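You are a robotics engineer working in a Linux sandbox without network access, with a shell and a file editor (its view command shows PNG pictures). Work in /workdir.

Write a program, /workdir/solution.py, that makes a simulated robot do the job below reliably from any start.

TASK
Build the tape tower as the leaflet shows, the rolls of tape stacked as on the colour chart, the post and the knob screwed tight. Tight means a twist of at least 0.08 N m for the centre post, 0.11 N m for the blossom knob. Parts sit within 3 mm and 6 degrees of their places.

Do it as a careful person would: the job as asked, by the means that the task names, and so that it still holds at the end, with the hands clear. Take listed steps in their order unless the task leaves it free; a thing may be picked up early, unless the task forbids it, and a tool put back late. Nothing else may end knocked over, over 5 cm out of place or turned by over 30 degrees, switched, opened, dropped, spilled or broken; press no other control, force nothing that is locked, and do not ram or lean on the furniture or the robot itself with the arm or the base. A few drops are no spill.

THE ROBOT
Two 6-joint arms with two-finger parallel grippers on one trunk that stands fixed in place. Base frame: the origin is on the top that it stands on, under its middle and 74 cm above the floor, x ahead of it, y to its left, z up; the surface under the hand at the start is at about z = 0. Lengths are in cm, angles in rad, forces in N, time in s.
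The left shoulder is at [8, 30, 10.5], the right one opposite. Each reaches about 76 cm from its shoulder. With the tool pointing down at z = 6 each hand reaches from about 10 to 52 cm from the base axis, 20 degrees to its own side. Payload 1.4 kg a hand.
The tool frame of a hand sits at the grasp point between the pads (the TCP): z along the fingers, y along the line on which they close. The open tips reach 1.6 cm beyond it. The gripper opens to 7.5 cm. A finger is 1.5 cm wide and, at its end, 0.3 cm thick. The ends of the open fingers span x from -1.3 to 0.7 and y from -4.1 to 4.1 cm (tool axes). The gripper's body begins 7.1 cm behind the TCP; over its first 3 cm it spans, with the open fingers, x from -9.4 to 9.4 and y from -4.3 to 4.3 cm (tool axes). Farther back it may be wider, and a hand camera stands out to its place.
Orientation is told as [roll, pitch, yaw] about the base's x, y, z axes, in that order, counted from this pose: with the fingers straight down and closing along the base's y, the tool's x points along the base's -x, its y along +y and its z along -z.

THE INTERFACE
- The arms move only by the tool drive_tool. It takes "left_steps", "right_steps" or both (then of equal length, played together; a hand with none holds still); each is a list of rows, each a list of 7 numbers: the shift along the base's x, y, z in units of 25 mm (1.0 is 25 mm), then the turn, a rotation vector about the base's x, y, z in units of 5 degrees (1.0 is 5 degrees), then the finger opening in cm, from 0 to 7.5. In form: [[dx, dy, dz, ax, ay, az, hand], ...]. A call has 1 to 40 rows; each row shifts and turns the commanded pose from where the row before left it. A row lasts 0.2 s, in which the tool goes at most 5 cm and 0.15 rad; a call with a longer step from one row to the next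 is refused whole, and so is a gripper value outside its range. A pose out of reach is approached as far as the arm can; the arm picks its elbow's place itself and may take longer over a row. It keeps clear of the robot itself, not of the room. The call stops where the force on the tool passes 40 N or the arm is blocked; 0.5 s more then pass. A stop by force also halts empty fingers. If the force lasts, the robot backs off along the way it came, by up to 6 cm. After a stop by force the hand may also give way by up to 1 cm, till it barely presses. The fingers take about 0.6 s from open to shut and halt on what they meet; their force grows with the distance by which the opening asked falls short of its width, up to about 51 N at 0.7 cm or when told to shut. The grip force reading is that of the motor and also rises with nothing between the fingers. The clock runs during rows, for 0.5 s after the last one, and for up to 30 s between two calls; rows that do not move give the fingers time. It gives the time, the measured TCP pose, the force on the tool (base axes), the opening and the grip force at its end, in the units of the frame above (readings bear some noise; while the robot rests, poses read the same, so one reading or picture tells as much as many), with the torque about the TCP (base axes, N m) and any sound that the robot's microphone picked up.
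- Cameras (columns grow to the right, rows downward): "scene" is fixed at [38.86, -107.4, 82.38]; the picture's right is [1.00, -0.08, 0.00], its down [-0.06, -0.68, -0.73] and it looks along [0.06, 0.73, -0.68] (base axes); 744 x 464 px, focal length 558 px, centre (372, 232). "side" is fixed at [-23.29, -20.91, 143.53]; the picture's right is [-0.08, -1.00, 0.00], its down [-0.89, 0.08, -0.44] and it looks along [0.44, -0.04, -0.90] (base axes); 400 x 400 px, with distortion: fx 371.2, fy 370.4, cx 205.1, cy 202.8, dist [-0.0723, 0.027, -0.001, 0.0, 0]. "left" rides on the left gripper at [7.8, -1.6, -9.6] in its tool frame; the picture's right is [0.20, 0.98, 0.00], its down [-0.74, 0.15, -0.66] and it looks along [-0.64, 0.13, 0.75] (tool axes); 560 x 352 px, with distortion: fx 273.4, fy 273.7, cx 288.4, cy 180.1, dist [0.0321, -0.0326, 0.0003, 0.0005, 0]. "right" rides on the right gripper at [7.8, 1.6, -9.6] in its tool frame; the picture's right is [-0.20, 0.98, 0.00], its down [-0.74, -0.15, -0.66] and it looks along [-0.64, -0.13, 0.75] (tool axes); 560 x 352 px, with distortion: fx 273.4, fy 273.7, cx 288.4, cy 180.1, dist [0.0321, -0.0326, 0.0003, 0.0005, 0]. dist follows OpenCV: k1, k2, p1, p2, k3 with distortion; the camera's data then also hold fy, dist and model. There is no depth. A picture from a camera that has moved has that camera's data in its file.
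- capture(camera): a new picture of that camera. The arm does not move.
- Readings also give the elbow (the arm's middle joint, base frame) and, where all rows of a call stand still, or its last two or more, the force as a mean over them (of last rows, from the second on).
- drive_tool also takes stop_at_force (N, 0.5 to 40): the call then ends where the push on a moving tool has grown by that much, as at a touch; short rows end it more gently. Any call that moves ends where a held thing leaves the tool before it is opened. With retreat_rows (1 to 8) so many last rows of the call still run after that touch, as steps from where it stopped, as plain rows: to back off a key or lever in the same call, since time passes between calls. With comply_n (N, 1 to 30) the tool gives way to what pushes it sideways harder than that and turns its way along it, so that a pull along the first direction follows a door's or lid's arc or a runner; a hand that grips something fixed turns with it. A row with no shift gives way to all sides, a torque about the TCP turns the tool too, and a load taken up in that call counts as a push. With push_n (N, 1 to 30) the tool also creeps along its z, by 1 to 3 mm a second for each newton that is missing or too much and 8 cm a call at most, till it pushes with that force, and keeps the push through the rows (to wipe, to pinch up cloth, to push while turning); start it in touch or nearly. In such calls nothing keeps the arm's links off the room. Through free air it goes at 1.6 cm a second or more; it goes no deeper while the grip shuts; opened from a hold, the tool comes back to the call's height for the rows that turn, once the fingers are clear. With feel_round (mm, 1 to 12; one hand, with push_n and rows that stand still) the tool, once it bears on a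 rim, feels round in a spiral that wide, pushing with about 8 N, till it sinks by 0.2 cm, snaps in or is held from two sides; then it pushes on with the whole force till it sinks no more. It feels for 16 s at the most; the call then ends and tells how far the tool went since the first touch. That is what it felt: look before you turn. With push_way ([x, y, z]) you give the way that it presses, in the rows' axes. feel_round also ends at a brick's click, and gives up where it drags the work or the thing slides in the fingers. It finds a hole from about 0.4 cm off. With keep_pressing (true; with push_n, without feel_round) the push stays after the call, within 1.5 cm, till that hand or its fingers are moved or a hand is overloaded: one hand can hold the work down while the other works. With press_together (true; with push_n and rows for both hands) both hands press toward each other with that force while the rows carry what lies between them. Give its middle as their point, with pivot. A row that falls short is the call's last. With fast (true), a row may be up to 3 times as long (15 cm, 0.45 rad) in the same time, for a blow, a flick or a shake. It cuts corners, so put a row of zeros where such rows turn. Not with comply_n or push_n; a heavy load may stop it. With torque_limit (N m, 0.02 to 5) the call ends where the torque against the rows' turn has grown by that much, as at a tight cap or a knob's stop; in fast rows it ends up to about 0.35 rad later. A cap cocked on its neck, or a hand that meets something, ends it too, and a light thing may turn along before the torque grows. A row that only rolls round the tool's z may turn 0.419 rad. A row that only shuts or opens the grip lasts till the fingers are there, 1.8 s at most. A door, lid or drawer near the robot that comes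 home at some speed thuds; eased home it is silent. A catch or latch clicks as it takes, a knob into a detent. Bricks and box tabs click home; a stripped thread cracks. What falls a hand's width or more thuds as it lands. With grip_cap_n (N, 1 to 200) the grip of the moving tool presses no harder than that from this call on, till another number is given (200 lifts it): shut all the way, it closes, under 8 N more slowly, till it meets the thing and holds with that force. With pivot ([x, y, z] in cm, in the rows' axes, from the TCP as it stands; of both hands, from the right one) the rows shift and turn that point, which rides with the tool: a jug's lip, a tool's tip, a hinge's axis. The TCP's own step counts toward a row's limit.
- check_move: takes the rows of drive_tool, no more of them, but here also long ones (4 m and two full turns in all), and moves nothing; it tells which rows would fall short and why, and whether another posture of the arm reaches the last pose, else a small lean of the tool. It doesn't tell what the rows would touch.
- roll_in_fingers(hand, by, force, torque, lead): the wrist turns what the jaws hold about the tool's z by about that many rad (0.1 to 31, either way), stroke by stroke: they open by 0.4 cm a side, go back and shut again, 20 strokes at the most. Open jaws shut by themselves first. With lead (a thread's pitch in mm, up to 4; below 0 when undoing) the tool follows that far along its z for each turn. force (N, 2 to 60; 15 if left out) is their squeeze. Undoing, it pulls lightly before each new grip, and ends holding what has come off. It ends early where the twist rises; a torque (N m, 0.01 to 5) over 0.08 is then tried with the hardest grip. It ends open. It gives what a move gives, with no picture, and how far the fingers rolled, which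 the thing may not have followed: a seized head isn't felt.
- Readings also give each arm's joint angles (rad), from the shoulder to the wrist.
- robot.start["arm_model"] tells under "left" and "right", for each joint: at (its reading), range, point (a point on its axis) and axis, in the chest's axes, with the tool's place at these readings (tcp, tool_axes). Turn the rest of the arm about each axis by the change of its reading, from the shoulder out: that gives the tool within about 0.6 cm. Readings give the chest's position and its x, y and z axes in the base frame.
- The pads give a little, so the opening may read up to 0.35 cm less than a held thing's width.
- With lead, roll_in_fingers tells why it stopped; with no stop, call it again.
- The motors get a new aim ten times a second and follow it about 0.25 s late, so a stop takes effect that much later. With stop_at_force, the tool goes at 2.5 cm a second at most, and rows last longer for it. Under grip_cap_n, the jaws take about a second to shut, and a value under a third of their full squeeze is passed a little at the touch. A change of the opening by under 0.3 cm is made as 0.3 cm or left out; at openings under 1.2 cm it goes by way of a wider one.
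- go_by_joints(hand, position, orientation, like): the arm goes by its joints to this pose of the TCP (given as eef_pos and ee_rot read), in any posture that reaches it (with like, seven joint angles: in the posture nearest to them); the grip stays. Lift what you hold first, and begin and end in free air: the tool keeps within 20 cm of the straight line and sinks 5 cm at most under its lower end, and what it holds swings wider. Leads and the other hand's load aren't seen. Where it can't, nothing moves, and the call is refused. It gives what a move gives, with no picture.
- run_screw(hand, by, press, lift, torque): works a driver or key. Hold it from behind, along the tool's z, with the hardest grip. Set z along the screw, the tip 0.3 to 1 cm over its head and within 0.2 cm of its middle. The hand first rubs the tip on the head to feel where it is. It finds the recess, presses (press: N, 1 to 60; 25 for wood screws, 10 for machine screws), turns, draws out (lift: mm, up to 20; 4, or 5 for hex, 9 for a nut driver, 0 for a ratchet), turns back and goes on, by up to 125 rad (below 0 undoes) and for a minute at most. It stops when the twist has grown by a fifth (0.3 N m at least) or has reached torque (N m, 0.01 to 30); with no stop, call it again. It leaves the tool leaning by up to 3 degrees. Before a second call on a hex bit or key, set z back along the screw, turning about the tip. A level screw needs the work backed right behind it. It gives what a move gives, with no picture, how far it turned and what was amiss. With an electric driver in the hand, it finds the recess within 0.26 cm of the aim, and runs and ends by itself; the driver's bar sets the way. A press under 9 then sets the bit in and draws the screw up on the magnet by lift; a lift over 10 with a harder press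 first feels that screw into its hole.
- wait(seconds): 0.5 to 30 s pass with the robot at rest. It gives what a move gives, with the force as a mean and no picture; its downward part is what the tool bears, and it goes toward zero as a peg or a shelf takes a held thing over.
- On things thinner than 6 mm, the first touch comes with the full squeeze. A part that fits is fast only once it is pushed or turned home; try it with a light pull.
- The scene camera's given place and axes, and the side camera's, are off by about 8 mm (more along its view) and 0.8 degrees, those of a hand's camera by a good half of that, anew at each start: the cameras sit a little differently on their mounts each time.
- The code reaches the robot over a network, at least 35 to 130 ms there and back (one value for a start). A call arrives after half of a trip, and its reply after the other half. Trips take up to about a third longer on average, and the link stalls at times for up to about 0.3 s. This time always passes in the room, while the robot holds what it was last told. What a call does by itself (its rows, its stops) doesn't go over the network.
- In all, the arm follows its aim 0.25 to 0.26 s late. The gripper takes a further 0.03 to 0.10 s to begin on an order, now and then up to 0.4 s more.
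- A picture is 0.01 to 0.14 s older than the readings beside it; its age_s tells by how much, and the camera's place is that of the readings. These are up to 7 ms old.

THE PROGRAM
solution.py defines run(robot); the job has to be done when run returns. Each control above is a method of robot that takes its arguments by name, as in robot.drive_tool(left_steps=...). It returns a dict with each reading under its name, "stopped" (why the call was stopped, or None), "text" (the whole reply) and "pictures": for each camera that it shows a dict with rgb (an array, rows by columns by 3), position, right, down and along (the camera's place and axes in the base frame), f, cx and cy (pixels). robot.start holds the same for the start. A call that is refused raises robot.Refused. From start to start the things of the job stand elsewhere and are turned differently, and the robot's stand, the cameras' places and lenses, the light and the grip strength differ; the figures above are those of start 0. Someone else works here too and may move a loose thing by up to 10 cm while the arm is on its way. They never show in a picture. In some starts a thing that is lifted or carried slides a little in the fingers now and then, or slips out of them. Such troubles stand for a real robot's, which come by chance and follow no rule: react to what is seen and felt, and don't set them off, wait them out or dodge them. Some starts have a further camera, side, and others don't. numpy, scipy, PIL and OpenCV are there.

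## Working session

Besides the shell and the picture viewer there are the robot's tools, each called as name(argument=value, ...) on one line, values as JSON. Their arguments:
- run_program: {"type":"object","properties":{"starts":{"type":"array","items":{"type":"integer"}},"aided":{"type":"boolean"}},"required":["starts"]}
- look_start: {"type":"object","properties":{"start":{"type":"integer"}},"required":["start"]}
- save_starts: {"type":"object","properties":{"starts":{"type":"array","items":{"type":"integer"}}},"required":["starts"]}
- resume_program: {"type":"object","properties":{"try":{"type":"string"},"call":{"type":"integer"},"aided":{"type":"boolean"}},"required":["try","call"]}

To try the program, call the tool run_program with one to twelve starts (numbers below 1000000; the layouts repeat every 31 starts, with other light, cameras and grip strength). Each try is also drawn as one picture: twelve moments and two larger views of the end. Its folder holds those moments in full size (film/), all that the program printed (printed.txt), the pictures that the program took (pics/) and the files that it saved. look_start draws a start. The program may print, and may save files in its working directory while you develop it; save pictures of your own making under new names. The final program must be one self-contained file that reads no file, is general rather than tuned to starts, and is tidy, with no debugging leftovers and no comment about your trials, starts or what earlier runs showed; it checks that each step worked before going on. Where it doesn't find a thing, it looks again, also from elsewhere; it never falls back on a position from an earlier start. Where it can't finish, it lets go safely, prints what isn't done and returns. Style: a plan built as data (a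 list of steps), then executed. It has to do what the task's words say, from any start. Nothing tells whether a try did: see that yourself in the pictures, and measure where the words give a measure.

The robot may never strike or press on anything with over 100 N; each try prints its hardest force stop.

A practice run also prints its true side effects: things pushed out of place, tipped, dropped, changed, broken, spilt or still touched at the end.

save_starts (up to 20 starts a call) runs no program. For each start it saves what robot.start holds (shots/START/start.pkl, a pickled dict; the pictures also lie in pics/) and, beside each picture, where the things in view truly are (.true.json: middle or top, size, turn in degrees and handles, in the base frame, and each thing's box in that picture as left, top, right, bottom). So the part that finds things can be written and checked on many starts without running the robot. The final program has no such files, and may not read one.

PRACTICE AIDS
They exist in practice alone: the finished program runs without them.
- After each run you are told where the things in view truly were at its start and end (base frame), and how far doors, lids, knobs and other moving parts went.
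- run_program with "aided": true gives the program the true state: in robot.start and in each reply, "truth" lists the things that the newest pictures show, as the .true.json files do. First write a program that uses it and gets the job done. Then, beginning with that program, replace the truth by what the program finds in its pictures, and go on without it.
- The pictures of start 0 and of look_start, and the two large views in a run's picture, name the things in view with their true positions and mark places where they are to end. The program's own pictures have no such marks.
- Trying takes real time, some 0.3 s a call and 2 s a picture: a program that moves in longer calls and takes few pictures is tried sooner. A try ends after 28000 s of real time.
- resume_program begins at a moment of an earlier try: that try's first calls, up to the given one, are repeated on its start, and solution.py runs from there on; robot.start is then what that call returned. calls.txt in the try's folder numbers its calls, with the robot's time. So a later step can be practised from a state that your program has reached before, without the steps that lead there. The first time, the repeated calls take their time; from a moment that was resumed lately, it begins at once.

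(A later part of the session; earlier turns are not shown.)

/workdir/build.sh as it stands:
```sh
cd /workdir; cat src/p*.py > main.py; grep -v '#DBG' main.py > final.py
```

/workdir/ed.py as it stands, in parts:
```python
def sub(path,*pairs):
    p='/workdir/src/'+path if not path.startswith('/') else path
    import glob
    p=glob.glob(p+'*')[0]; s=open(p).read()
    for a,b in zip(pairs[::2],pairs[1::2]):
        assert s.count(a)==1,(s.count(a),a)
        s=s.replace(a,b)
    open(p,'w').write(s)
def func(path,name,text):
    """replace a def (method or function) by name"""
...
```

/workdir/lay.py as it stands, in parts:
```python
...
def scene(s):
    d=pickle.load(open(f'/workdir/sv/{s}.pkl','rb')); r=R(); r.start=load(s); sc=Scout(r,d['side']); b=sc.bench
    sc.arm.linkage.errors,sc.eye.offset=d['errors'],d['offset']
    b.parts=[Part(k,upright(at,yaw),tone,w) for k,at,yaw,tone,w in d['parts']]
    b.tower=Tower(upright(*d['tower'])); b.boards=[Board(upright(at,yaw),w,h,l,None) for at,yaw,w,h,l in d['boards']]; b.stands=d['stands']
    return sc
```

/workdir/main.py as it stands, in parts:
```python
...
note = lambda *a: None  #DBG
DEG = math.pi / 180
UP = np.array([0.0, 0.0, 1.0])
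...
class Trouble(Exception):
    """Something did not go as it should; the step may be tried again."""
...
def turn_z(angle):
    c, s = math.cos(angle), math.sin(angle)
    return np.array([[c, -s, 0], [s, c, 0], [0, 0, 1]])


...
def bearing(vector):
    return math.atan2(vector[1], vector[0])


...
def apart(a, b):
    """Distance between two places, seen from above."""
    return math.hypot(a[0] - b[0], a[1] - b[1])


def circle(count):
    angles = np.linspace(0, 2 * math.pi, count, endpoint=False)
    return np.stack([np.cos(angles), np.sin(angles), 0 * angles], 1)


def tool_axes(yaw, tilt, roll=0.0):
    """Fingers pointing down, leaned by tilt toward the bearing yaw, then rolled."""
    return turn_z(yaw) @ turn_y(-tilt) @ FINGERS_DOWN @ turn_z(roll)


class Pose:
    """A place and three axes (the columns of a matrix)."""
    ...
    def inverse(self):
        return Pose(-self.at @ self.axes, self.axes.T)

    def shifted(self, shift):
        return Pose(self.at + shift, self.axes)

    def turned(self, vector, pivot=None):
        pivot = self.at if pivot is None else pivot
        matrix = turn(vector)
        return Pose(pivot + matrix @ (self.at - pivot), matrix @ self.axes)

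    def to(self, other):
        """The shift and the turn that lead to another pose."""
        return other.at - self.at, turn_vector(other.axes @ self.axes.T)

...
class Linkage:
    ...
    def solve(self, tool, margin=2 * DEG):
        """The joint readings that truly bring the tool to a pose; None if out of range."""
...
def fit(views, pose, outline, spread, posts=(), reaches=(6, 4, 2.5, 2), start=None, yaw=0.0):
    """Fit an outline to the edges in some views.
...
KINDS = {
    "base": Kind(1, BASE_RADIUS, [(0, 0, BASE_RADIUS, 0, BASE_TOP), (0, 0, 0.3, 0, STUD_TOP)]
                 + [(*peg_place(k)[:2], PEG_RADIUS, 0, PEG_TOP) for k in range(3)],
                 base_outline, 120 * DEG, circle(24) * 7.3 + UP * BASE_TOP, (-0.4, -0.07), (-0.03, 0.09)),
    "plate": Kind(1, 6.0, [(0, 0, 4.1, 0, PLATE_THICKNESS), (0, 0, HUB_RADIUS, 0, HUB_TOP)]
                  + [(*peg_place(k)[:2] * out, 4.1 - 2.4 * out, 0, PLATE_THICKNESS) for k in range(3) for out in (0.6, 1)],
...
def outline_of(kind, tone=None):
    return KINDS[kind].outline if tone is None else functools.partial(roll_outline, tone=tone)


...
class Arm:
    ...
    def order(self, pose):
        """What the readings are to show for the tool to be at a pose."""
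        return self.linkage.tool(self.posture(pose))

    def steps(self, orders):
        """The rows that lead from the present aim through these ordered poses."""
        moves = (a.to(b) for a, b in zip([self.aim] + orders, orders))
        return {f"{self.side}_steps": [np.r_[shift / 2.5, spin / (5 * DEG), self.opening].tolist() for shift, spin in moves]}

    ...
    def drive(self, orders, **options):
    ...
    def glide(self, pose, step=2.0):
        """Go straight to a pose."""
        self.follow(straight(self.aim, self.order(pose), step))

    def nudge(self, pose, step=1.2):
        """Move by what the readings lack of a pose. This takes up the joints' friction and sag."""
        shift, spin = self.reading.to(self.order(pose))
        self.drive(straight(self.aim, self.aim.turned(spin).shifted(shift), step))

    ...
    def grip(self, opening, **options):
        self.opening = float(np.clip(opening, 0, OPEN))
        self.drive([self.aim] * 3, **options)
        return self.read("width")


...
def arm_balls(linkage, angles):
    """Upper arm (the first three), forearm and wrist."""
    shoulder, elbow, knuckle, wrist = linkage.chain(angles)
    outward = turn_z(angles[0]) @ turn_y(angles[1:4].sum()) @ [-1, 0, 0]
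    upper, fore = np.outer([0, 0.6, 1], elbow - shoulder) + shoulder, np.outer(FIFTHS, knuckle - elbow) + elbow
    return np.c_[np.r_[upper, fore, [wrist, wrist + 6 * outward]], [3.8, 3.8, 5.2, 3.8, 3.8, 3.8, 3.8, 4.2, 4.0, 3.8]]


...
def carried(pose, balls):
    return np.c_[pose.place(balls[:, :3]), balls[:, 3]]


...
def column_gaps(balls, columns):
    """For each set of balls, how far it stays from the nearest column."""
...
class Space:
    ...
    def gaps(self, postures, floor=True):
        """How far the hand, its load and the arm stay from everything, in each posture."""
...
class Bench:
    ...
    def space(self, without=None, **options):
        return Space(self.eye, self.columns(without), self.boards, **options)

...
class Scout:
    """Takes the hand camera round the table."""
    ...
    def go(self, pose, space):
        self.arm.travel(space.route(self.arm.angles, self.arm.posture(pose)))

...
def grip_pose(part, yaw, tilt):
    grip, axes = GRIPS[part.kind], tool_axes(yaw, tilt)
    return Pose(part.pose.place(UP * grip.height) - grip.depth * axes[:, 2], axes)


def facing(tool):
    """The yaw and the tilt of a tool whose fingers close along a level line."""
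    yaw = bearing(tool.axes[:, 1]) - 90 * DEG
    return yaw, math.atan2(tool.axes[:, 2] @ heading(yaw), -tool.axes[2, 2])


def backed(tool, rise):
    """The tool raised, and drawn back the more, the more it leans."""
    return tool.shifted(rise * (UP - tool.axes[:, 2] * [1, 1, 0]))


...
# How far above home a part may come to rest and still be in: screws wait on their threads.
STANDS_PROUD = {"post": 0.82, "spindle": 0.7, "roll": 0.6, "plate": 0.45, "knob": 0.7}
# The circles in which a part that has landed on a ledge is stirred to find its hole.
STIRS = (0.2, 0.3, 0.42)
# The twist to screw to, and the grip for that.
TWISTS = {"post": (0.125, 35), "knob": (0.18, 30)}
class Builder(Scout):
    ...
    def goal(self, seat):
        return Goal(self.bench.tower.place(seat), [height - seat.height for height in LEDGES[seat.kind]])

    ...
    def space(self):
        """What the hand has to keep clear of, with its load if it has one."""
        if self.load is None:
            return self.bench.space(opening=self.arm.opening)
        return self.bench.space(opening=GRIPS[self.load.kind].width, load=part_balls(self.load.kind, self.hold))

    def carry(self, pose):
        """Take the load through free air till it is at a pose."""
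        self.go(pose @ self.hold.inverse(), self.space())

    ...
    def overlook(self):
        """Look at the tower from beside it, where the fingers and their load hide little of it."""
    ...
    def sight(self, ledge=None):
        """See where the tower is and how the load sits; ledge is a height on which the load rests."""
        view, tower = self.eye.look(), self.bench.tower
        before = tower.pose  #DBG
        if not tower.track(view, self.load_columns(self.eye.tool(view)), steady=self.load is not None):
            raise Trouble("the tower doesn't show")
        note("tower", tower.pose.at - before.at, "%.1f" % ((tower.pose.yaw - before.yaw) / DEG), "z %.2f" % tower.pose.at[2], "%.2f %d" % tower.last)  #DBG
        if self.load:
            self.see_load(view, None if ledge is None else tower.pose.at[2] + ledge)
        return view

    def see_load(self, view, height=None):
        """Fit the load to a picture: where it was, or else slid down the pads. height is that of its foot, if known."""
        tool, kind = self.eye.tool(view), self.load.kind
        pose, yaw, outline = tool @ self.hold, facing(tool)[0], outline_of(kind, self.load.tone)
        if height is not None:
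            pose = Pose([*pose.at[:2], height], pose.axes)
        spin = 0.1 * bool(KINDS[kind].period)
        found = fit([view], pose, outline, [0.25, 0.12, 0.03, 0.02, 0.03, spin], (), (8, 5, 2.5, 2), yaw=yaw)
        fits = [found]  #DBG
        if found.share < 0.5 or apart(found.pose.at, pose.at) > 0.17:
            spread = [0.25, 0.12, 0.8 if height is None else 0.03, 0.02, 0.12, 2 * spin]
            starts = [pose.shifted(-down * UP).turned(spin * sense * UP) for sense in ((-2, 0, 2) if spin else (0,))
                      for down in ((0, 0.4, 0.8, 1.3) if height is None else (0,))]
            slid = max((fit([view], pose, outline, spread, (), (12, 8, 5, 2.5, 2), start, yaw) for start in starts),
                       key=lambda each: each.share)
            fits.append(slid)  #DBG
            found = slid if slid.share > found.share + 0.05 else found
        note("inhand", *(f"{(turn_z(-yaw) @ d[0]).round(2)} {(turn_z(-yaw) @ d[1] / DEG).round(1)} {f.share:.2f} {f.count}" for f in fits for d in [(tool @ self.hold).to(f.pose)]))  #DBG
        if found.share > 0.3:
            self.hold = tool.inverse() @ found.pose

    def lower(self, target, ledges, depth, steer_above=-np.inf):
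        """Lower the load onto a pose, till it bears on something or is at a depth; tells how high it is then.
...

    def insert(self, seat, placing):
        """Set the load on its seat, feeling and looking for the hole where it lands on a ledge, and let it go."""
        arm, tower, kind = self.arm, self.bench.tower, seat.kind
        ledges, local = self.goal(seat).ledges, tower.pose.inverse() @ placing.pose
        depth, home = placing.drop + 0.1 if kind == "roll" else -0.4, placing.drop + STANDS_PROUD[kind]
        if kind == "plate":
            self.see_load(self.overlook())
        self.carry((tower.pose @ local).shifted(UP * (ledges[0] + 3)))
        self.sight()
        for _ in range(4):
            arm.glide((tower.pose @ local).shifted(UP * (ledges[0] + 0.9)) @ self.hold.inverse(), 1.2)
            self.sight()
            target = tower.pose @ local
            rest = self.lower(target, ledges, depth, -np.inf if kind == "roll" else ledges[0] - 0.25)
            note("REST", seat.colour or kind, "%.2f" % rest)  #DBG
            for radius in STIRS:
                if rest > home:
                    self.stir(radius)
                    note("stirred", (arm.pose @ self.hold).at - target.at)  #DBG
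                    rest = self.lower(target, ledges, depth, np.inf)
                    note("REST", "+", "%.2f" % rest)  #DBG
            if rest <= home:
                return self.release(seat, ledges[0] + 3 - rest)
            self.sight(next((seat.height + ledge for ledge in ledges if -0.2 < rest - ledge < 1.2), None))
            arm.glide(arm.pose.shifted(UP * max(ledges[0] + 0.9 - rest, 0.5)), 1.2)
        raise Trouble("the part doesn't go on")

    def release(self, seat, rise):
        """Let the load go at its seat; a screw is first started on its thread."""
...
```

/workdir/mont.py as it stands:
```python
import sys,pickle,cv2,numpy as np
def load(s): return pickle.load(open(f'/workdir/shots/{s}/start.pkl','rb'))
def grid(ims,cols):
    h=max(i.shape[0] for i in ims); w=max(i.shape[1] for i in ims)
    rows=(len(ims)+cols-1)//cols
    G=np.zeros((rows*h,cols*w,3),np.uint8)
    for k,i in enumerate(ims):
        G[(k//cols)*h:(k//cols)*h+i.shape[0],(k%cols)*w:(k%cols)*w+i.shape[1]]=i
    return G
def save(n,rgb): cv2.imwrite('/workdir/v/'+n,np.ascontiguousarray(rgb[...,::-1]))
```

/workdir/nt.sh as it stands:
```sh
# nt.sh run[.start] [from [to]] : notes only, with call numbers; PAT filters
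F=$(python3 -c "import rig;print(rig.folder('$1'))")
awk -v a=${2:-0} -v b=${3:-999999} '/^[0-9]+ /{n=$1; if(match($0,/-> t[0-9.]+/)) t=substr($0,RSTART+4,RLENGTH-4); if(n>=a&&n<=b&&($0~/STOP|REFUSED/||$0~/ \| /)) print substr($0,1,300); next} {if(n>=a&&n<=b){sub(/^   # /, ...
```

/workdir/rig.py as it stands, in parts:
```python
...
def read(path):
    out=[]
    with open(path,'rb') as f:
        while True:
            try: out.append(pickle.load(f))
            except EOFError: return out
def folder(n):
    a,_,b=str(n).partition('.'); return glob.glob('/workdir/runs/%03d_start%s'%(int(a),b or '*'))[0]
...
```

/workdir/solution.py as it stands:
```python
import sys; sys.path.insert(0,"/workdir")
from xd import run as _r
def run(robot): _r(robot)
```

```bash
cd /workdir && cat ed.py && cat > /tmp/e.py <<'EOF'
from ed import *
sub('p8','''# The circles in which a part that has landed on a ledge is stirred to find its hole.
STIRS = (0.2, 0.3, 0.42)
''','''# Where round the likeliest place a hole is sought, along the hand's heading and across it.
SEARCH = 0.12 * np.array([(0, 0), (0, 0), (1, 0), (-1, 0), (0, 1), (0, -1), (1, 1), (-1, -1), (1, -1), (-1, 1), (2, 0), (-2, 0)])
''')
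sub('p8','STANDS_PROUD = {"post": 0.82, "spindle": 0.7, "roll": 0.6, "plate": 0.45, "knob": 0.7}','STANDS_PROUD = {"post": 0.9, "spindle": 0.7, "roll": 0.6, "plate": 0.45, "knob": 0.7}')
func('p8','see_load','''    def see_load(self, view, height=None):
        """Fit the load to a picture: where it was, or else slid down the pads. height is that of its foot, if known."""
        tool, kind = self.eye.tool(view), self.load.kind
        pose, yaw, outline = tool @ self.hold, facing(tool)[0], outline_of(kind, self.load.tone)
        if height is not None:
            pose = Pose([*pose.at[:2], height], pose.axes)
        spin, lean = 0.1 * bool(KINDS[kind].period), 0.002 if kind == "knob" else 0.02
        found = fit([view], pose, outline, [0.25, 0.12, 0.03, lean, lean, spin], (), (8, 5, 2.5, 2), yaw=yaw)
        fits = [found]  #DBG
        if found.share < 0.5 or apart(found.pose.at, pose.at) > 0.17:
            spread = [0.25, 0.12, 0.8 if height is None else 0.03, lean, 3 * lean, 2 * spin]
            starts = [pose.shifted(-down * UP).turned(spin * sense * UP) for sense in ((-2, 0, 2) if spin else (0,))
                      for down in ((0, 0.4, 0.8, 1.3) if height is None else (0,))]
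            slid = max((fit([view], pose, outline, spread, (), (12, 8, 5, 2.5, 2), start, yaw) for start in starts),
                       key=lambda each: each.share)
            fits.append(slid)  #DBG
            found = slid if slid.share > max(found.share + 0.1, 0.42) else found
        note("inhand", *(f"{(turn_z(-yaw) @ d[0]).round(2)} {(turn_z(-yaw) @ d[1] / DEG).round(1)} {f.share:.2f} {f.count}" for f in fits for d in [(tool @ self.hold).to(f.pose)]))  #DBG
        self.hold = tool.inverse() @ (found.pose if found.share > 0.3 else pose)
''')
func('p8','lower','''    def lower(self, target, ledges, depth):
        """Lower the load onto a pose, till it bears on something or is at a depth; tells how high it is then."""
        arm, pressed = self.arm, 0.0
        height = lambda: (arm.pose @ self.hold).at[2] - target.at[2]
        while height() > depth + 0.1:
            before = height()
            near = min(abs(before - ledge - 0.2) for ledge in (*ledges, 0.0)) < 0.9
            step = 0.3 if near else 0.7
            if pressed < 0.5:
                arm.nudge(target.shifted(UP * (before - step)) @ self.hold.inverse())
            else:
                arm.drive([arm.aim.shifted(-UP * step)])
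            sunk = before - height()
            pressed = max(0.0, pressed + step - sunk) if sunk < 0.12 else 0.0
            note("low", (arm.pose @ self.hold).at - target.at, "%.2f" % pressed)  #DBG
            if pressed > (1.0 if near else 2.0):
                arm.drive([arm.aim.shifted(UP * (pressed - 0.3))])
                break
        return height()
''')
func('p8','stir','''    def wiggle(self):
        """Move the load round in a small circle and twist it to and fro, to free it where it binds."""
        arm, axis = self.arm, (self.arm.aim @ self.hold).at
        ways = [*circle(8), *circle(8), np.zeros(3)]
        arm.drive([arm.aim.turned(UP * way[1] * 4 * DEG, axis).shifted(0.25 * way) for way in ways])
''')
func('p8','insert','''    def insert(self, seat, placing):
        """Set the load on its seat, looking and trying again where it lands on a ledge, and let it go."""
        arm, tower, kind = self.arm, self.bench.tower, seat.kind
        ledges, local = self.goal(seat).ledges, tower.pose.inverse() @ placing.pose
        depth, home = placing.drop + 0.1 if kind == "roll" else -0.4, placing.drop + STANDS_PROUD[kind]
        if kind == "plate":
            self.see_load(self.overlook())
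        self.carry((tower.pose @ local).shifted(UP * (ledges[0] + 3)))
        self.sight()
        for shift in SEARCH:
            arm.glide((tower.pose @ local).shifted(UP * (ledges[0] + 0.9)) @ self.hold.inverse(), 1.2)
            self.sight()
            target = (tower.pose @ local).shifted(turn_z(facing(arm.pose)[0]) @ [*shift, 0])
            rest = self.lower(target, ledges, depth)
            note("REST", seat.colour or kind, "%.2f" % rest, shift)  #DBG
            for _ in range(2):
                if home < rest < ledges[0] - 0.25:
                    self.wiggle()
                    rest = self.lower(target, ledges, depth)
                    note("REST", "+", "%.2f" % rest)  #DBG
            if rest <= home:
                return self.release(seat, ledges[0] + 3 - rest)
            self.sight(next((seat.height + ledge for ledge in ledges if -0.2 < rest - ledge < 1.2), None))
            arm.glide(arm.pose.shifted(UP * max(ledges[0] + 0.9 - rest, 0.5)), 1.2)
        raise Trouble("the part doesn't go on")
''')
EOF
python3 /tmp/e.py 2>&1 || PYTHONPATH=/workdir python3 /tmp/e.py; sh build.sh
cat > hook.py <<'EOF'
import main,numpy as np
from main import *
def hook(b,plan,r):
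    """trial: insertions with deliberate offsets; lifts out again each time"""
    seat=plan[0].seat; arm=b.arm; tower=b.bench.tower
    placing,_=b.planner.placing(b.load,b.hold,b.goal(seat),slack=4*DEG)
    ledges,local=b.goal(seat).ledges,tower.pose.inverse()@placing.pose
    if seat.kind=='plate': b.see_load(b.overlook())
    b.carry((tower.pose@local).shifted(UP*(ledges[0]+3))); b.sight()
    offs=[(0,0,0),(0,0,0),(.12,0,0),(-.12,0,0),(0,.12,0),(0,-.12,0),(-.24,0,0),(0,0,0),(-.12,0,0),(.12,0,0),(0,0,0),(-.12,0,0)]
    if seat.kind=='plate': offs=[(0,0,s) for s in (0,2,-2,4,-4,0,3,-3)]
    for off in offs:
        arm.glide((tower.pose@local).shifted(UP*(ledges[0]+0.9))@b.hold.inverse(),1.2); b.sight()
        Y=turn_z(facing(arm.pose)[0])
        target=(tower.pose@local).shifted(Y@[*off[:2],0]).turned(UP*off[2]*DEG); rest=b.lower(target,ledges,-.4); log=['%.2f'%rest,(Y.T@((arm.pose@b.hold).at-(tower.pose@local).at)).round(2)]
        for _ in range(2):
            if STANDS_PROUD[seat.kind]<rest<ledges[0]-.25:
                b.wiggle(); rest=b.lower(target,ledges,-.4); log.append('%.2f'%rest)
        r.note('TRIAL',off,*log)
        if rest>STANDS_PROUD[seat.kind]: b.sight(next((seat.height + ledge for ledge in ledges if -0.2 < rest - ledge < 1.2), None))
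        arm.glide(arm.pose.shifted(UP*max(ledges[0]+0.9-rest,.5)),1.2)
    return []
EOF
echo '["30.0",844]' > resume.json; python3 -c "import main"; PAT="hold|fetch" sh nt.sh 30.0 775 850
```

```text
def sub(path,*pairs):
    p='/workdir/src/'+path if not path.startswith('/') else path
    import glob
    p=glob.glob(p+'*')[0]; s=open(p).read()
    for a,b in zip(pairs[::2],pairs[1::2]):
        assert s.count(a)==1,(s.count(a),a)
        s=s.replace(a,b)
    open(p,'w').write(s)
def func(path,name,text):
    """replace a def (method or function) by name"""
    import glob,re
    p=glob.glob('/workdir/src/'+path+'*')[0]; L=open(p).read().split('\n')
    i=[k for k,l in enumerate(L) if re.match(r'\s*def '+name+r'\(',l)]; assert len(i)==1,(name,i); i=i[0]
    ind=len(L[i])-len(L[i].lstrip()); j=i+1
    while j<len(L) and (not L[j].strip() or len(L[j])-len(L[j].lstrip())>ind): j+=1
    while not L[j-1].strip(): j-=1
    new=text.strip('\n').split('\n') if text.strip() else []
    if not new:
        while j<len(L) and not L[j].strip(): j+=1
    open(p,'w').write('\n'.join(L[:i]+new+L[j:]))
777 fetch plate [71.25 -38.9 0] r 66 [-7.77 45.]
785 hold [.06 .1 .98]
799 fetch plate [45.11 -42.12 .] r 41 [-17.24 15.]
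807 hold [.02 -.01 .79]
835 fetch knob [41.71 2.15 .12] r 48 [41.99 15.]
843 hold [-.03 .07 .67]
```

```bash
cd /workdir && cat resume.json && grep -c wiggle main.py && ls runs | tail -3
```

```text
["30.0",844]
2
030_start5
030_start6
031_start0
```

resume_program(try="030_start0", call=844)

```text
start 0: the program crashed; ended at 1151 s after 1 calls; force stops 0; side effects: none; picture: runs/032_start0/film.png
truly, at the start (base frame, cm): wooden spindle middle [33.7, -1.7, 3.8], turned 128.0 degrees; wooden spindle middle [26.1, -18.8, 3.8], turned 13.0 degrees; wooden spindle middle [36.5, -9.5, 3.8], turned -79.0 degrees; red tape roll middle [16.6, 1.2, 0.8], turned -29.0 degrees; orange tape roll middle [47.9, -41.3, 0.8], turned 20.0 degrees; yellow tape roll middle [26.6, 18.9, 0.8], turned -113.0 degrees; white tape roll middle [24.3, -24.9, 0.8], turned -140.0 degrees; blue tape roll middle [65.6, -28.3, 0.8], turned 90.0 degrees; teal tape roll middle [26.2, 4.7, 0.8], turned -7.0 degrees; green tape roll middle [59.4, -16.7, 0.8], turned -130.0 degrees; grey tape roll middle [12.7, -5.6, 0.8], turned -140.0 degrees; black tape roll middle [25.3, -6.2, 0.8], turned 47.0 degrees; brown tape roll middle [41.1, -58.7, 0.8], turned -61.0 degrees; purple tape roll middle [47.3, -3.6, 0.8], turned 106.0 degrees; pink tape roll middle [43.3, -49.6, 0.8], turned 124.0 degrees; pink top plate middle [72.7, -39.1, 1.0], turned 45.0 degrees
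truly, at the end (base frame, cm): wooden spindle middle [38.4, -25.3, 5.8], turned 121.0 degrees; wooden spindle middle [40.5, -17.2, 5.8], turned 34.0 degrees; wooden spindle middle [46.4, -23.2, 5.8], turned -103.0 degrees; red tape roll middle [40.5, -17.2, 2.8], turned -35.0 degrees; orange tape roll middle [40.4, -17.2, 4.3], turned 85.0 degrees; yellow tape roll middle [40.6, -17.2, 5.8], turned 155.0 degrees; white tape roll middle [40.5, -17.2, 7.3], turned -90.0 degrees; blue tape roll middle [46.4, -23.2, 2.8], turned 83.0 degrees; teal tape roll middle [46.4, -23.2, 4.3], turned -58.0 degrees; green tape roll middle [46.4, -23.1, 5.8], turned -136.0 degrees; grey tape roll middle [46.5, -23.2, 7.3], turned 154.0 degrees; black tape roll middle [38.3, -25.3, 2.8], turned 21.0 degrees; brown tape roll middle [38.3, -25.2, 4.3], turned 17.0 degrees; purple tape roll middle [38.3, -25.3, 5.8], turned 90.0 degrees; pink tape roll middle [38.3, -25.2, 7.3], turned 156.0 degrees; pink top plate middle [39.3, -37.7, 1.0], turned -89.0 degrees
Trouble while trying to set a spindle on the front peg: the part doesn't go on
Traceback (most recent call last):
  File "solution.py", line 3, in run
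    def run(robot): _r(robot)
                    ~~^^^^^^^
  File "/workdir/xd.py", line 27, in run
    import hook; plan=hook.hook(b,plan,r)
                      ~~~~~~~~~^^^^^^^^^^
  File "/workdir/hook.py", line 9, in hook
    b.carry((tower.pose@local).shifted(UP*(ledges[0]+3))); b.sight()
    ~~~~~~~^^^^^^^^^^^^^^^^^^^^^^^^^^^^^^^^^^^^^^^^^^^^^^
  File "/workdir/main.py", line 1815, in carry
    self.go(pose @ self.hold.inverse(), self.space())
    ~~~~~~~^^^^^^^^^^^^^^^^^^^^^^^^^^^^^^^^^^^^^^^^^^
  File "/workdir/main.py", line 1378, in go
    self.arm.travel(space.route(self.arm.angles, self.arm.posture(pose)))
    ~~~~~~~~~~~~~~~^^^^^^^^^^^^^^^^^^^^^^^^^^^^^^^^^^^^^^^^^^^^^^^^^^^^^^
  File "/workdir/main.py", line 824, in travel
    self.follow(straight(self.aim, orders[0], 3.5) + orders[1:])
    ~~~~~~~~~~~^^^^^^^^^^^^^^^^^^^^^^^^^^^^^^^^^^^^^^^^^^^^^^^^^
  File "/workdir/main.py", line 820, in follow
    raise Trouble("the arm fell short")
main.Trouble: the arm fell short
```

```bash
cd /workdir && tail -4 runs/032_start0/trace.txt | cut -c1-300; tail -5 runs/032_start0/calls.txt | cut -c1-200; sed -n '840,846p' runs/030_start0/calls.txt | cut -c1-200; wc -l runs/030_start0/calls.txt; grep -c check_move runs/030_start0/calls.txt runs/030_start0/trace.txt
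```

```text
  File "/workdir/main.py", line 820, in follow
    raise Trouble("the arm fell short")
main.Trouble: the arm fell short

841 1111.3 s drive_tool
842 1112.1 s drive_tool
843 1116.4 s drive_tool
844 1117.6 s drive_tool
845 1150.7 s drive_tool
840 1110.7 s capture
841 1111.8 s drive_tool
842 1112.6 s drive_tool
843 1115.7 s drive_tool
844 1116.9 s drive_tool
845 1119.8 s drive_tool
846 1119.9 s capture
1226 runs/030_start0/calls.txt
runs/030_start0/calls.txt:19
runs/030_start0/trace.txt:19
```

```bash
cd /workdir && mv hook.py hook_old.py; cat lay.py t19.py; ls sv | tr '\n' ' '; ls shots | tr '\n' ' '; ls shots/5 shots/5/pics
```

```text
from main import *
import pickle
from mont import load
np.set_printoptions(precision=2,suppress=True,linewidth=200)
class R: pass
def scene(s):
    d=pickle.load(open(f'/workdir/sv/{s}.pkl','rb')); r=R(); r.start=load(s); sc=Scout(r,d['side']); b=sc.bench
    sc.arm.linkage.errors,sc.eye.offset=d['errors'],d['offset']
    b.parts=[Part(k,upright(at,yaw),tone,w) for k,at,yaw,tone,w in d['parts']]
    b.tower=Tower(upright(*d['tower'])); b.boards=[Board(upright(at,yaw),w,h,l,None) for at,yaw,w,h,l in d['boards']]; b.stands=d['stands']
    return sc
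from lay import *
import sys,time
LED={'post':[3.2],'spindle':[3.35],'roll':[9.5],'plate':[11.7],'knob':[11.75]}
for s in map(int,sys.argv[1:]):
    sc=scene(s); b=sc.bench; P=Planner(b); out=[]; t=time.time()
    for seat in seats():
        part=b.part_for(seat)
        if part is None: b.tower.filled.append(seat); continue
        pose=b.tower.place(seat); goal=Goal(pose,[h-seat.height for h in LED[seat.kind]])
        g=P.grasp(part,goal); name=(seat.colour or seat.kind)[:3]; r=apart(part.pose.at,sc.foot)
        if g is None:
            g=P.grasp(part,None)
            out.append('%s@%.0f:%s'%(name,r,'DRAG' if g is None else 'stage'))
            if all(P.placing(part,grip_pose(part,y,t*DEG).inverse()@part.pose,goal)[0] is None for t in (0,10,20) for y in (0,.7,1.4)): out.append('NOSEAT')
        else:
            pl,c=P.placing(part,g.inverse()@part.pose,goal); y,tl=facing(g)
            if pl.drop>0.6 or c>2: out.append('%s t%.0f d%.1f c%.1f'%(name,tl/DEG,pl.drop,c))
        b.parts.remove(part); b.tower.filled.append(seat)
        if seat.kind in SCREWS:
            a=P.arc(seat)
            if len(a)<27: out.append('arc%d'%(8*len(a)-8))
    print(s,'b%.0f'%apart(b.tower.pose.at,sc.foot),' | '.join(out),'%.0fs'%(time.time()-t),flush=True)
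0.pkl 1.pkl 10.pkl 11.pkl 12.pkl 13.pkl 14.pkl 15.pkl 16.pkl 17.pkl 18.pkl 19.pkl 2.pkl 20.pkl 21.pkl 22.pkl 23.pkl 24.pkl 25.pkl 26.pkl 27.pkl 28.pkl 29.pkl 3.pkl 30.pkl 4.pkl 5.pkl 6.pkl 7.pkl 8.pkl 9.pkl 0 1 10 11 12 13 14 15 16 17 18 19 2 20 21 22 23 24 25 26 27 28 29 3 30 31 32 33 34 35 36 37 38 39 4 5 6 7 8 9 shots/5:
pics
start.pkl

shots/5/pics:
000_left.json
000_left.png
000_left.true.json
000_right.json
000_right.png
000_right.true.json
000_scene.json
000_scene.png
000_scene.true.json
000_side.json
000_side.png
000_side.true.json
```

```bash
cd /workdir && sh nt.sh 30.24 555 700 | head -50; echo; sh nt.sh 30.3 392 445; echo; sh nt.sh 30.6 524 565
```

```text
558 REST black .65 (0, 0) .0
561 tower [-.12 0 -.12] -.5 z .00 .54 65
561 CONFIRM black [-.03 -.02 .01] .0 .74 25
561 DONE stack the black roll at the front
561 fetch brown [6.75 -17.16 .] r 47 [-89.07 20.]
563 hover True [0 -.01 .15]
564 fetch brown [6.75 -17.17 .15] r 47 [-119.07 20.]
566 hover True [.03 .01 .06]
567 fetch brown [6.78 -17.16 .22] r 47 [-89.04 20.]
569 hover True [-.01 . .04]
570 fetch brown [6.78 -17.16 .26] r 47 [-119.04 20.]
572 hover True [.01 0 .02]
573 fetch brown [6.79 -17.16 .28] r 47 [-89.03 20.]
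575 hover True [-.02 -.01 .01]
576 fetch brown [6.77 -17.17 .29] r 47 [-119.06 20.]
578 hover True [.02 . .01]
579 fetch brown [6.78 -17.17 .3] r 47 [-89.04 20.]
581 hover True [-.01 . .]
582 fetch brown [6.77 -17.16 .3] r 47 [-119.05 20.]
584 hover True [.01 . .]
585 fetch brown [6.78 -17.16 .31] r 47 [-89.04 20.]
587 hover True [. 0 .]
588 fetch brown [6.78 -17.16 .31] r 47 [-119.04 20.]
590 hover True [. 0 .01]
591 fetch brown [6.78 -17.16 .32] r 47 [-89.04 20.]
593 hover True [-.01 0 .]
594 fetch brown [6.77 -17.16 .32] r 47 [-119.05 20.]
596 hover True [. . .01]
597 fetch brown [6.78 -17.16 .33] r 47 [-89.05 20.]
599 hover True [-.01 0 .]
600 fetch brown [6.77 -17.16 .33] r 47 [-119.05 20.]
602 hover True [.01 . .]
603 fetch brown [6.77 -17.16 .34] r 47 [-89.05 20.]
605 hover True [0 0 .]
606 fetch brown [6.77 -17.16 .34] r 47 [-119.05 20.]
608 hover True [. 0 .]
609 TROUBLE the part doesn't get there
613 overlook [26.49 7.51 .06] 14.4 .55 102

394 REST white .12 (0, 0) .0
397 tower [.01 0 .03] -.5 z -.08 .61 74
397 CONFIRM white [-.05 -.02 .08] .2 .75 40
397 DONE stack the white roll at the back left
397 fetch blue [.75 18.23 .] r 13 [-174.04 5.]
399 hover True [.1 -.01 .26]
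400 fetch blue [.84 18.22 .26] r 13 [-83.62 5.]
400 TROUBLE no clear way
404 overlook [34.71 14.61 -.18] 14.6 .78 185
404 fetch blue [.84 18.22 .26] r 13 [-83.62 5.]
406 hover True [-.07 .08 .08]
407 fetch blue [.77 18.31 .35] r 13 [-174.07 -20.]
409 hover True [.02 -.03 .1]
412 near [.02 -.12 -.15] .78 148 [-.02 0 -.05] .66 76
415 hold [-.09 -.03 .8]
418 tower [-.06 -.17 .01] .0 z -.17 .56 90
418 inhand [-.09 .03 0] [0 -.1 0] .33 30 [.02 .06 -.28] [-.1 -.5 .] .51 46
420 tower [-.04 -.08 .01] -.2 z -.16 .59 92
420 inhand [.01 . 0] [. -.2 .] .48 43 [.01 .01 -.01] [. -.4 0] .49 44
438 REST blue .43 (0, 0) .0
441 tower [0 .11 .1] .3 z -.06 .58 118
441 CONFIRM blue [-.04 -.02 .09] .0 .73 22
441 DONE stack the blue roll at the back right
441 fetch teal [36.34 47.11 .] r 35 [29.43 10.]
443 hover True [-.03 -.03 .12]

525 REST grey .19 (0, 0) .0
528 tower [.02 .01 .09] .8 z -.01 .65 94
528 CONFIRM grey [-.02 0 .06] .2 .76 41
528 DONE stack the grey roll at the back right
528 fetch black [11.33 21.57 .] r 10 [-12.67 -5.]
530 hover True [-.18 .02 .23]
533 near [0 .01 -.19] .78 149 [.01 0 -.03] .76 88
536 hold [.06 -.04 .76]
537 TROUBLE no clear way
540 overlook [27.98 19.46 .03] 59.4 .66 130
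542 tower [.04 .24 -.02] .2 z .01 .61 112
542 inhand [-.06 .05 -.01] [-.1 1. 0] .52 46
544 tower [-.01 -.06 -.03] .1 z -.01 .64 110
544 inhand [0 .01 0] [-.1 0 .] .53 47
561 REST black .59 (0, 0) .0
564 tower [-.06 -.05 -.11] -.9 z -.13 .59 107
564 CONFIRM black [.08 .07 -.3] .1 .81 26
564 DONE stack the black roll at the front
564 fetch brown [34.82 -16.13 .] r 54 [-58.01 20.]
```

```bash
cd /workdir && cat > t25.py <<'EOF'
import rig,sys
T=rig.read(rig.folder(sys.argv[1])+'/tape.pkl')
for n in map(int,sys.argv[2:]): print(n,T[n][0],T[n][2]['text'][:700])
print({k:v for k,v in T[0][2].items() if 'eef' in k or 'joint' in k})
EOF
python3 t25.py 30.24 564 567; cat top.py | head -30
```

```text
564 check_move left hand would fall short: row 4 (row 4: the arm would meet the robot's body; short by 1.7 cm and 0.0 rad; no clear posture reaches the last pose from here; it does with the tool turned by [-0.367, 0.332, -0.14] rad about the base axes)
567 check_move left hand would fall short: row 3, 4 (row 3: the arm would meet the other arm; short by 1.0 cm and 0.0 rad; no clear posture reaches the last pose from here; it does with the tool turned by [-0.489, -0.122, 0.122] rad about the base axes)
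{'left_eef_pos': [39.79, 29.68, 12.4], 'left_joint angles': [0.005, 0.452, 0.0, 1.278, 1.433, 1.566, 0.005], 'right_eef_pos': [30.07, -24.49, 13.08], 'right_joint angles': [0.195, 0.066, 0.0, 1.733, 1.34, 1.58, 0.195]}
from lay import *
import sys
from mont import grid,save
def draw(b,extra=(),k=4):
    im=np.full((100*k,110*k,3),235,np.uint8); y0=b.eye.arm.linkage.foot[1]
    px=lambda p:(int((55+y0-p[1])*k),int((88-p[0])*k))
    for c in sorted(b.columns()+pedestal_columns(b.eye.arm.linkage.foot),key=lambda c:c[4]): cv2.circle(im,px(c),int(c[2]*k),(0,0,0) if c[3]<6 else (150,150,255),1)
    for B in b.boards[:2]:
        h=B.height*math.sin(B.lean); cv2.polylines(im,[np.array([px(B.pose.place([x,y*B.width/2,0])) for x,y in((0,-1),(0,1),(h,1),(h,-1))])],1,(255,0,0))
    for p in b.parts: cv2.putText(im,p.kind[:2],px(p.pose.at),0,.35,(0,120,0))
    for p in extra: cv2.circle(im,px(p),2,(255,0,255),-1)
    return im
if __name__=='__main__': save('a.png',grid([draw(scene(int(s)).bench) for s in sys.argv[1:]],3))
```

```bash
cd /workdir && export OMP_NUM_THREADS=1 OPENBLAS_NUM_THREADS=1 && cat > t26.py <<'EOF'
from lay import *
import json,glob
def truth(s):
    out={}
    for f in glob.glob(f'/workdir/shots/{s}/pics/*.true.json'):
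        d=json.load(open(f)); d=d['things'] if isinstance(d,dict) and 'things' in d else d
        for t in d: out[tuple(np.round(t.get('centre',t.get('middle',[0,0,0])),1))]=t
    return out
if __name__=='__main__':
    print(list(truth(5).values())[:2])
    sc=scene(24); b=sc.bench
    part=min(b.parts,key=lambda p:apart(p.pose.at,[6.8,-17.2])); print(part.pose.at)
    for yaw,t in ((-89,20),(-119,20),(-89,30),(-89,40),(-59,20),(-59,35),(-29,10),(-149,10)):
        tool=grip_pose(part,yaw*DEG,t*DEG); sp=b.space(part,opening=6.6); a=sc.arm.linkage.solve(tool)
        if a is None: print(yaw,t,'no'); continue
        hand=carried(tool,sp.hand)[None]; g=[(column_gaps(hand,[c])[0],c) for c in b.fixed]; g.sort(key=lambda e:e[0])
        print(yaw,t,[(round(x,2),np.round(c,1).tolist()) for x,c in g[:3]], 'arm %.1f'%column_gaps(arm_balls(sc.arm.linkage,a)[None,1:],b.fixed)[0])
EOF
python3 t26.py
```

```text
[{'name': 'wooden spindle', 'centre': [33.3, 48.1, 3.8], 'size': [2.7, 2.7, 7.5], 'yaw': -61.0, 'tilt': 0, 'foot_top_z': [0.0, 7.5], 'box': [544, 30, 588, 89]}, {'name': 'wooden spindle', 'centre': [44.7, 50.8, 3.8], 'size': [2.7, 2.7, 7.5], 'yaw': -41.0, 'tilt': 0, 'foot_top_z': [0.0, 7.5], 'box': [479, 166, 554, 240]}]
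[  6.72 -17.3    0.  ]
-89 20 [(np.float64(1.42), [4.2, -21.8, 2.2, 0.0, 0.9]), (np.float64(1.71), [6.0, -30.0, 4.8, 0.0, 14.0]), (np.float64(1.97), [0.0, 0.0, 3.6, 5.0, 11.8])] arm 0.8
-119 20 [(np.float64(0.39), [7.8, -21.8, 2.2, 0.0, 0.9]), (np.float64(0.85), [6.0, -30.0, 4.8, 0.0, 14.0]), (np.float64(1.42), [7.9, -29.6, 3.8, 6.7, 14.3])] arm 0.3
-89 30 [(np.float64(0.23), [0.0, 0.0, 4.7, 4.0, 5.6]), (np.float64(0.72), [0.0, 0.0, 5.3, 0.0, 4.2]), (np.float64(1.1), [0.0, 0.0, 3.6, 5.0, 11.8])] arm 7.5
-89 40 [(np.float64(-1.12), [0.0, 0.0, 5.3, 0.0, 4.2]), (np.float64(-0.53), [0.0, 0.0, 4.7, 4.0, 5.6]), (np.float64(0.63), [0.0, 0.0, 3.6, 5.0, 11.8])] arm 5.3
-59 20 [(np.float64(-0.19), [4.2, -21.8, 2.2, 0.0, 0.9]), (np.float64(0.76), [6.0, -30.0, 4.8, 0.0, 14.0]), (np.float64(1.52), [7.9, -29.6, 3.8, 6.7, 14.3])] arm 0.8
-59 35 [(np.float64(0.04), [4.2, -21.8, 2.2, 0.0, 0.9]), (np.float64(0.15), [0.0, 0.0, 5.3, 0.0, 4.2]), (np.float64(0.33), [0.0, 0.0, 4.7, 4.0, 5.6])] arm 4.4
-29 10 [(np.float64(-0.36), [4.2, -21.8, 2.2, 0.0, 0.9]), (np.float64(0.17), [7.8, -21.8, 2.2, 0.0, 0.9]), (np.float64(0.88), [6.0, -30.0, 4.8, 0.0, 14.0])] arm -1.4
-149 10 [(np.float64(-0.33), [7.8, -21.8, 2.2, 0.0, 0.9]), (np.float64(0.32), [6.0, -30.0, 4.8, 0.0, 14.0]), (np.float64(1.31), [4.2, -21.8, 2.2, 0.0, 0.9])] arm -0.9
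```

```bash
cd /workdir && export OMP_NUM_THREADS=1 OPENBLAS_NUM_THREADS=1 && cat > xk.py <<'EOF'
import sys; sys.path.insert(0,'/workdir')
from main import *
import pickle
def run(robot):
    sc=Scout(robot,'left'); arm=sc.arm; b=sc.bench; rng=np.random.default_rng(1); out=[]
    arm.glide(Pose([*arm.pose.at[:2],20],tool_axes(0,8*DEG)))
    sc.go(Pose([24,6,22],tool_axes(-53*DEG,15*DEG)),b.space())
    arm.opening=6.6; arm.grip(6.6); sp=b.space(opening=6.6)
    while len(out)<260:
        at=np.array([rng.uniform(-3,22),rng.uniform(-26,14),rng.uniform(1.8,5)])
        tool=Pose(at,tool_axes(bearing(at-sc.foot)+rng.uniform(-110,110)*DEG,rng.uniform(-10,45)*DEG))
        a=arm.linkage.solve(tool); h=arm.linkage.solve(backed(tool,7.5))
        if a is None or h is None: continue
        g=sp.gaps([a],floor=False)[0]
        if not -0.3<g<3.5 or sp.gaps([h],floor=False)[0]<g: continue
        rows=[arm.order(backed(tool,7.5)),arm.order(backed(tool,3)),arm.order(tool)]
        try: t=robot.check_move(**arm.steps(rows))['text']
        except robot.Refused as e: t='REF '+str(e)
        out.append((tool.at,tool.axes,t))
    pickle.dump(out,open('keep.pkl','wb'))
EOF
cp solution.py stub.py; printf 'import sys; sys.path.insert(0,"/workdir")\nfrom xk import run as _r\ndef run(robot): _r(robot)\n' > solution.py
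```

```text
(no output)
```

run_program(starts=[24])

```text
start 24: the program ran to its end; ended at 20 s after 263 calls; force stops 0; side effects: none; picture: runs/033_start24/film.png
truly, at the start (base frame, cm): wooden spindle middle [37.4, 32.1, 3.8], turned -107.0 degrees; wooden spindle middle [36.1, 45.5, 3.8], turned -115.0 degrees; wooden spindle middle [27.1, -7.7, 3.8], turned 33.0 degrees; red tape roll middle [11.6, 18.9, 0.8], turned 52.0 degrees; orange tape roll middle [38.1, -7.6, 0.8], turned 75.0 degrees; yellow tape roll middle [44.6, 25.8, 0.8], turned 154.0 degrees; white tape roll middle [29.7, 23.3, 0.8], turned -174.0 degrees; blue tape roll middle [12.9, -2.3, 0.8], turned 150.0 degrees; teal tape roll middle [41.3, 13.9, 0.8], turned 9.0 degrees; green tape roll middle [5.8, 6.8, 0.8], turned -167.0 degrees; grey tape roll middle [56.0, 16.1, 0.8], turned 59.0 degrees; black tape roll middle [60.5, 24.8, 0.8], turned -40.0 degrees; brown tape roll middle [7.8, -16.9, 0.8], turned 27.0 degrees; purple tape roll middle [45.6, 39.4, 0.8], turned 162.0 degrees; pink tape roll middle [18.6, 17.2, 0.8], turned -136.0 degrees; pink top plate middle [19.9, -20.4, 1.0], turned 47.0 degrees
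truly, at the end (base frame, cm): wooden spindle middle [37.4, 32.1, 3.8], turned -107.0 degrees; wooden spindle middle [36.1, 45.5, 3.8], turned -115.0 degrees; wooden spindle middle [27.1, -7.7, 3.8], turned 33.0 degrees; red tape roll middle [11.6, 18.9, 0.8], turned 52.0 degrees; orange tape roll middle [38.1, -7.6, 0.8], turned 75.0 degrees; yellow tape roll middle [44.6, 25.8, 0.8], turned 154.0 degrees; white tape roll middle [29.7, 23.3, 0.8], turned -174.0 degrees; blue tape roll middle [12.9, -2.3, 0.8], turned 150.0 degrees; teal tape roll middle [41.3, 13.9, 0.8], turned 9.0 degrees; green tape roll middle [5.8, 6.8, 0.8], turned -167.0 degrees; grey tape roll middle [56.0, 16.1, 0.8], turned 59.0 degrees; black tape roll middle [60.5, 24.8, 0.8], turned -40.0 degrees; brown tape roll middle [7.8, -16.9, 0.8], turned 27.0 degrees; purple tape roll middle [45.6, 39.4, 0.8], turned 162.0 degrees; pink tape roll middle [18.6, 17.2, 0.8], turned -136.0 degrees; pink top plate middle [19.9, -20.4, 1.0], turned 47.0 degrees
```

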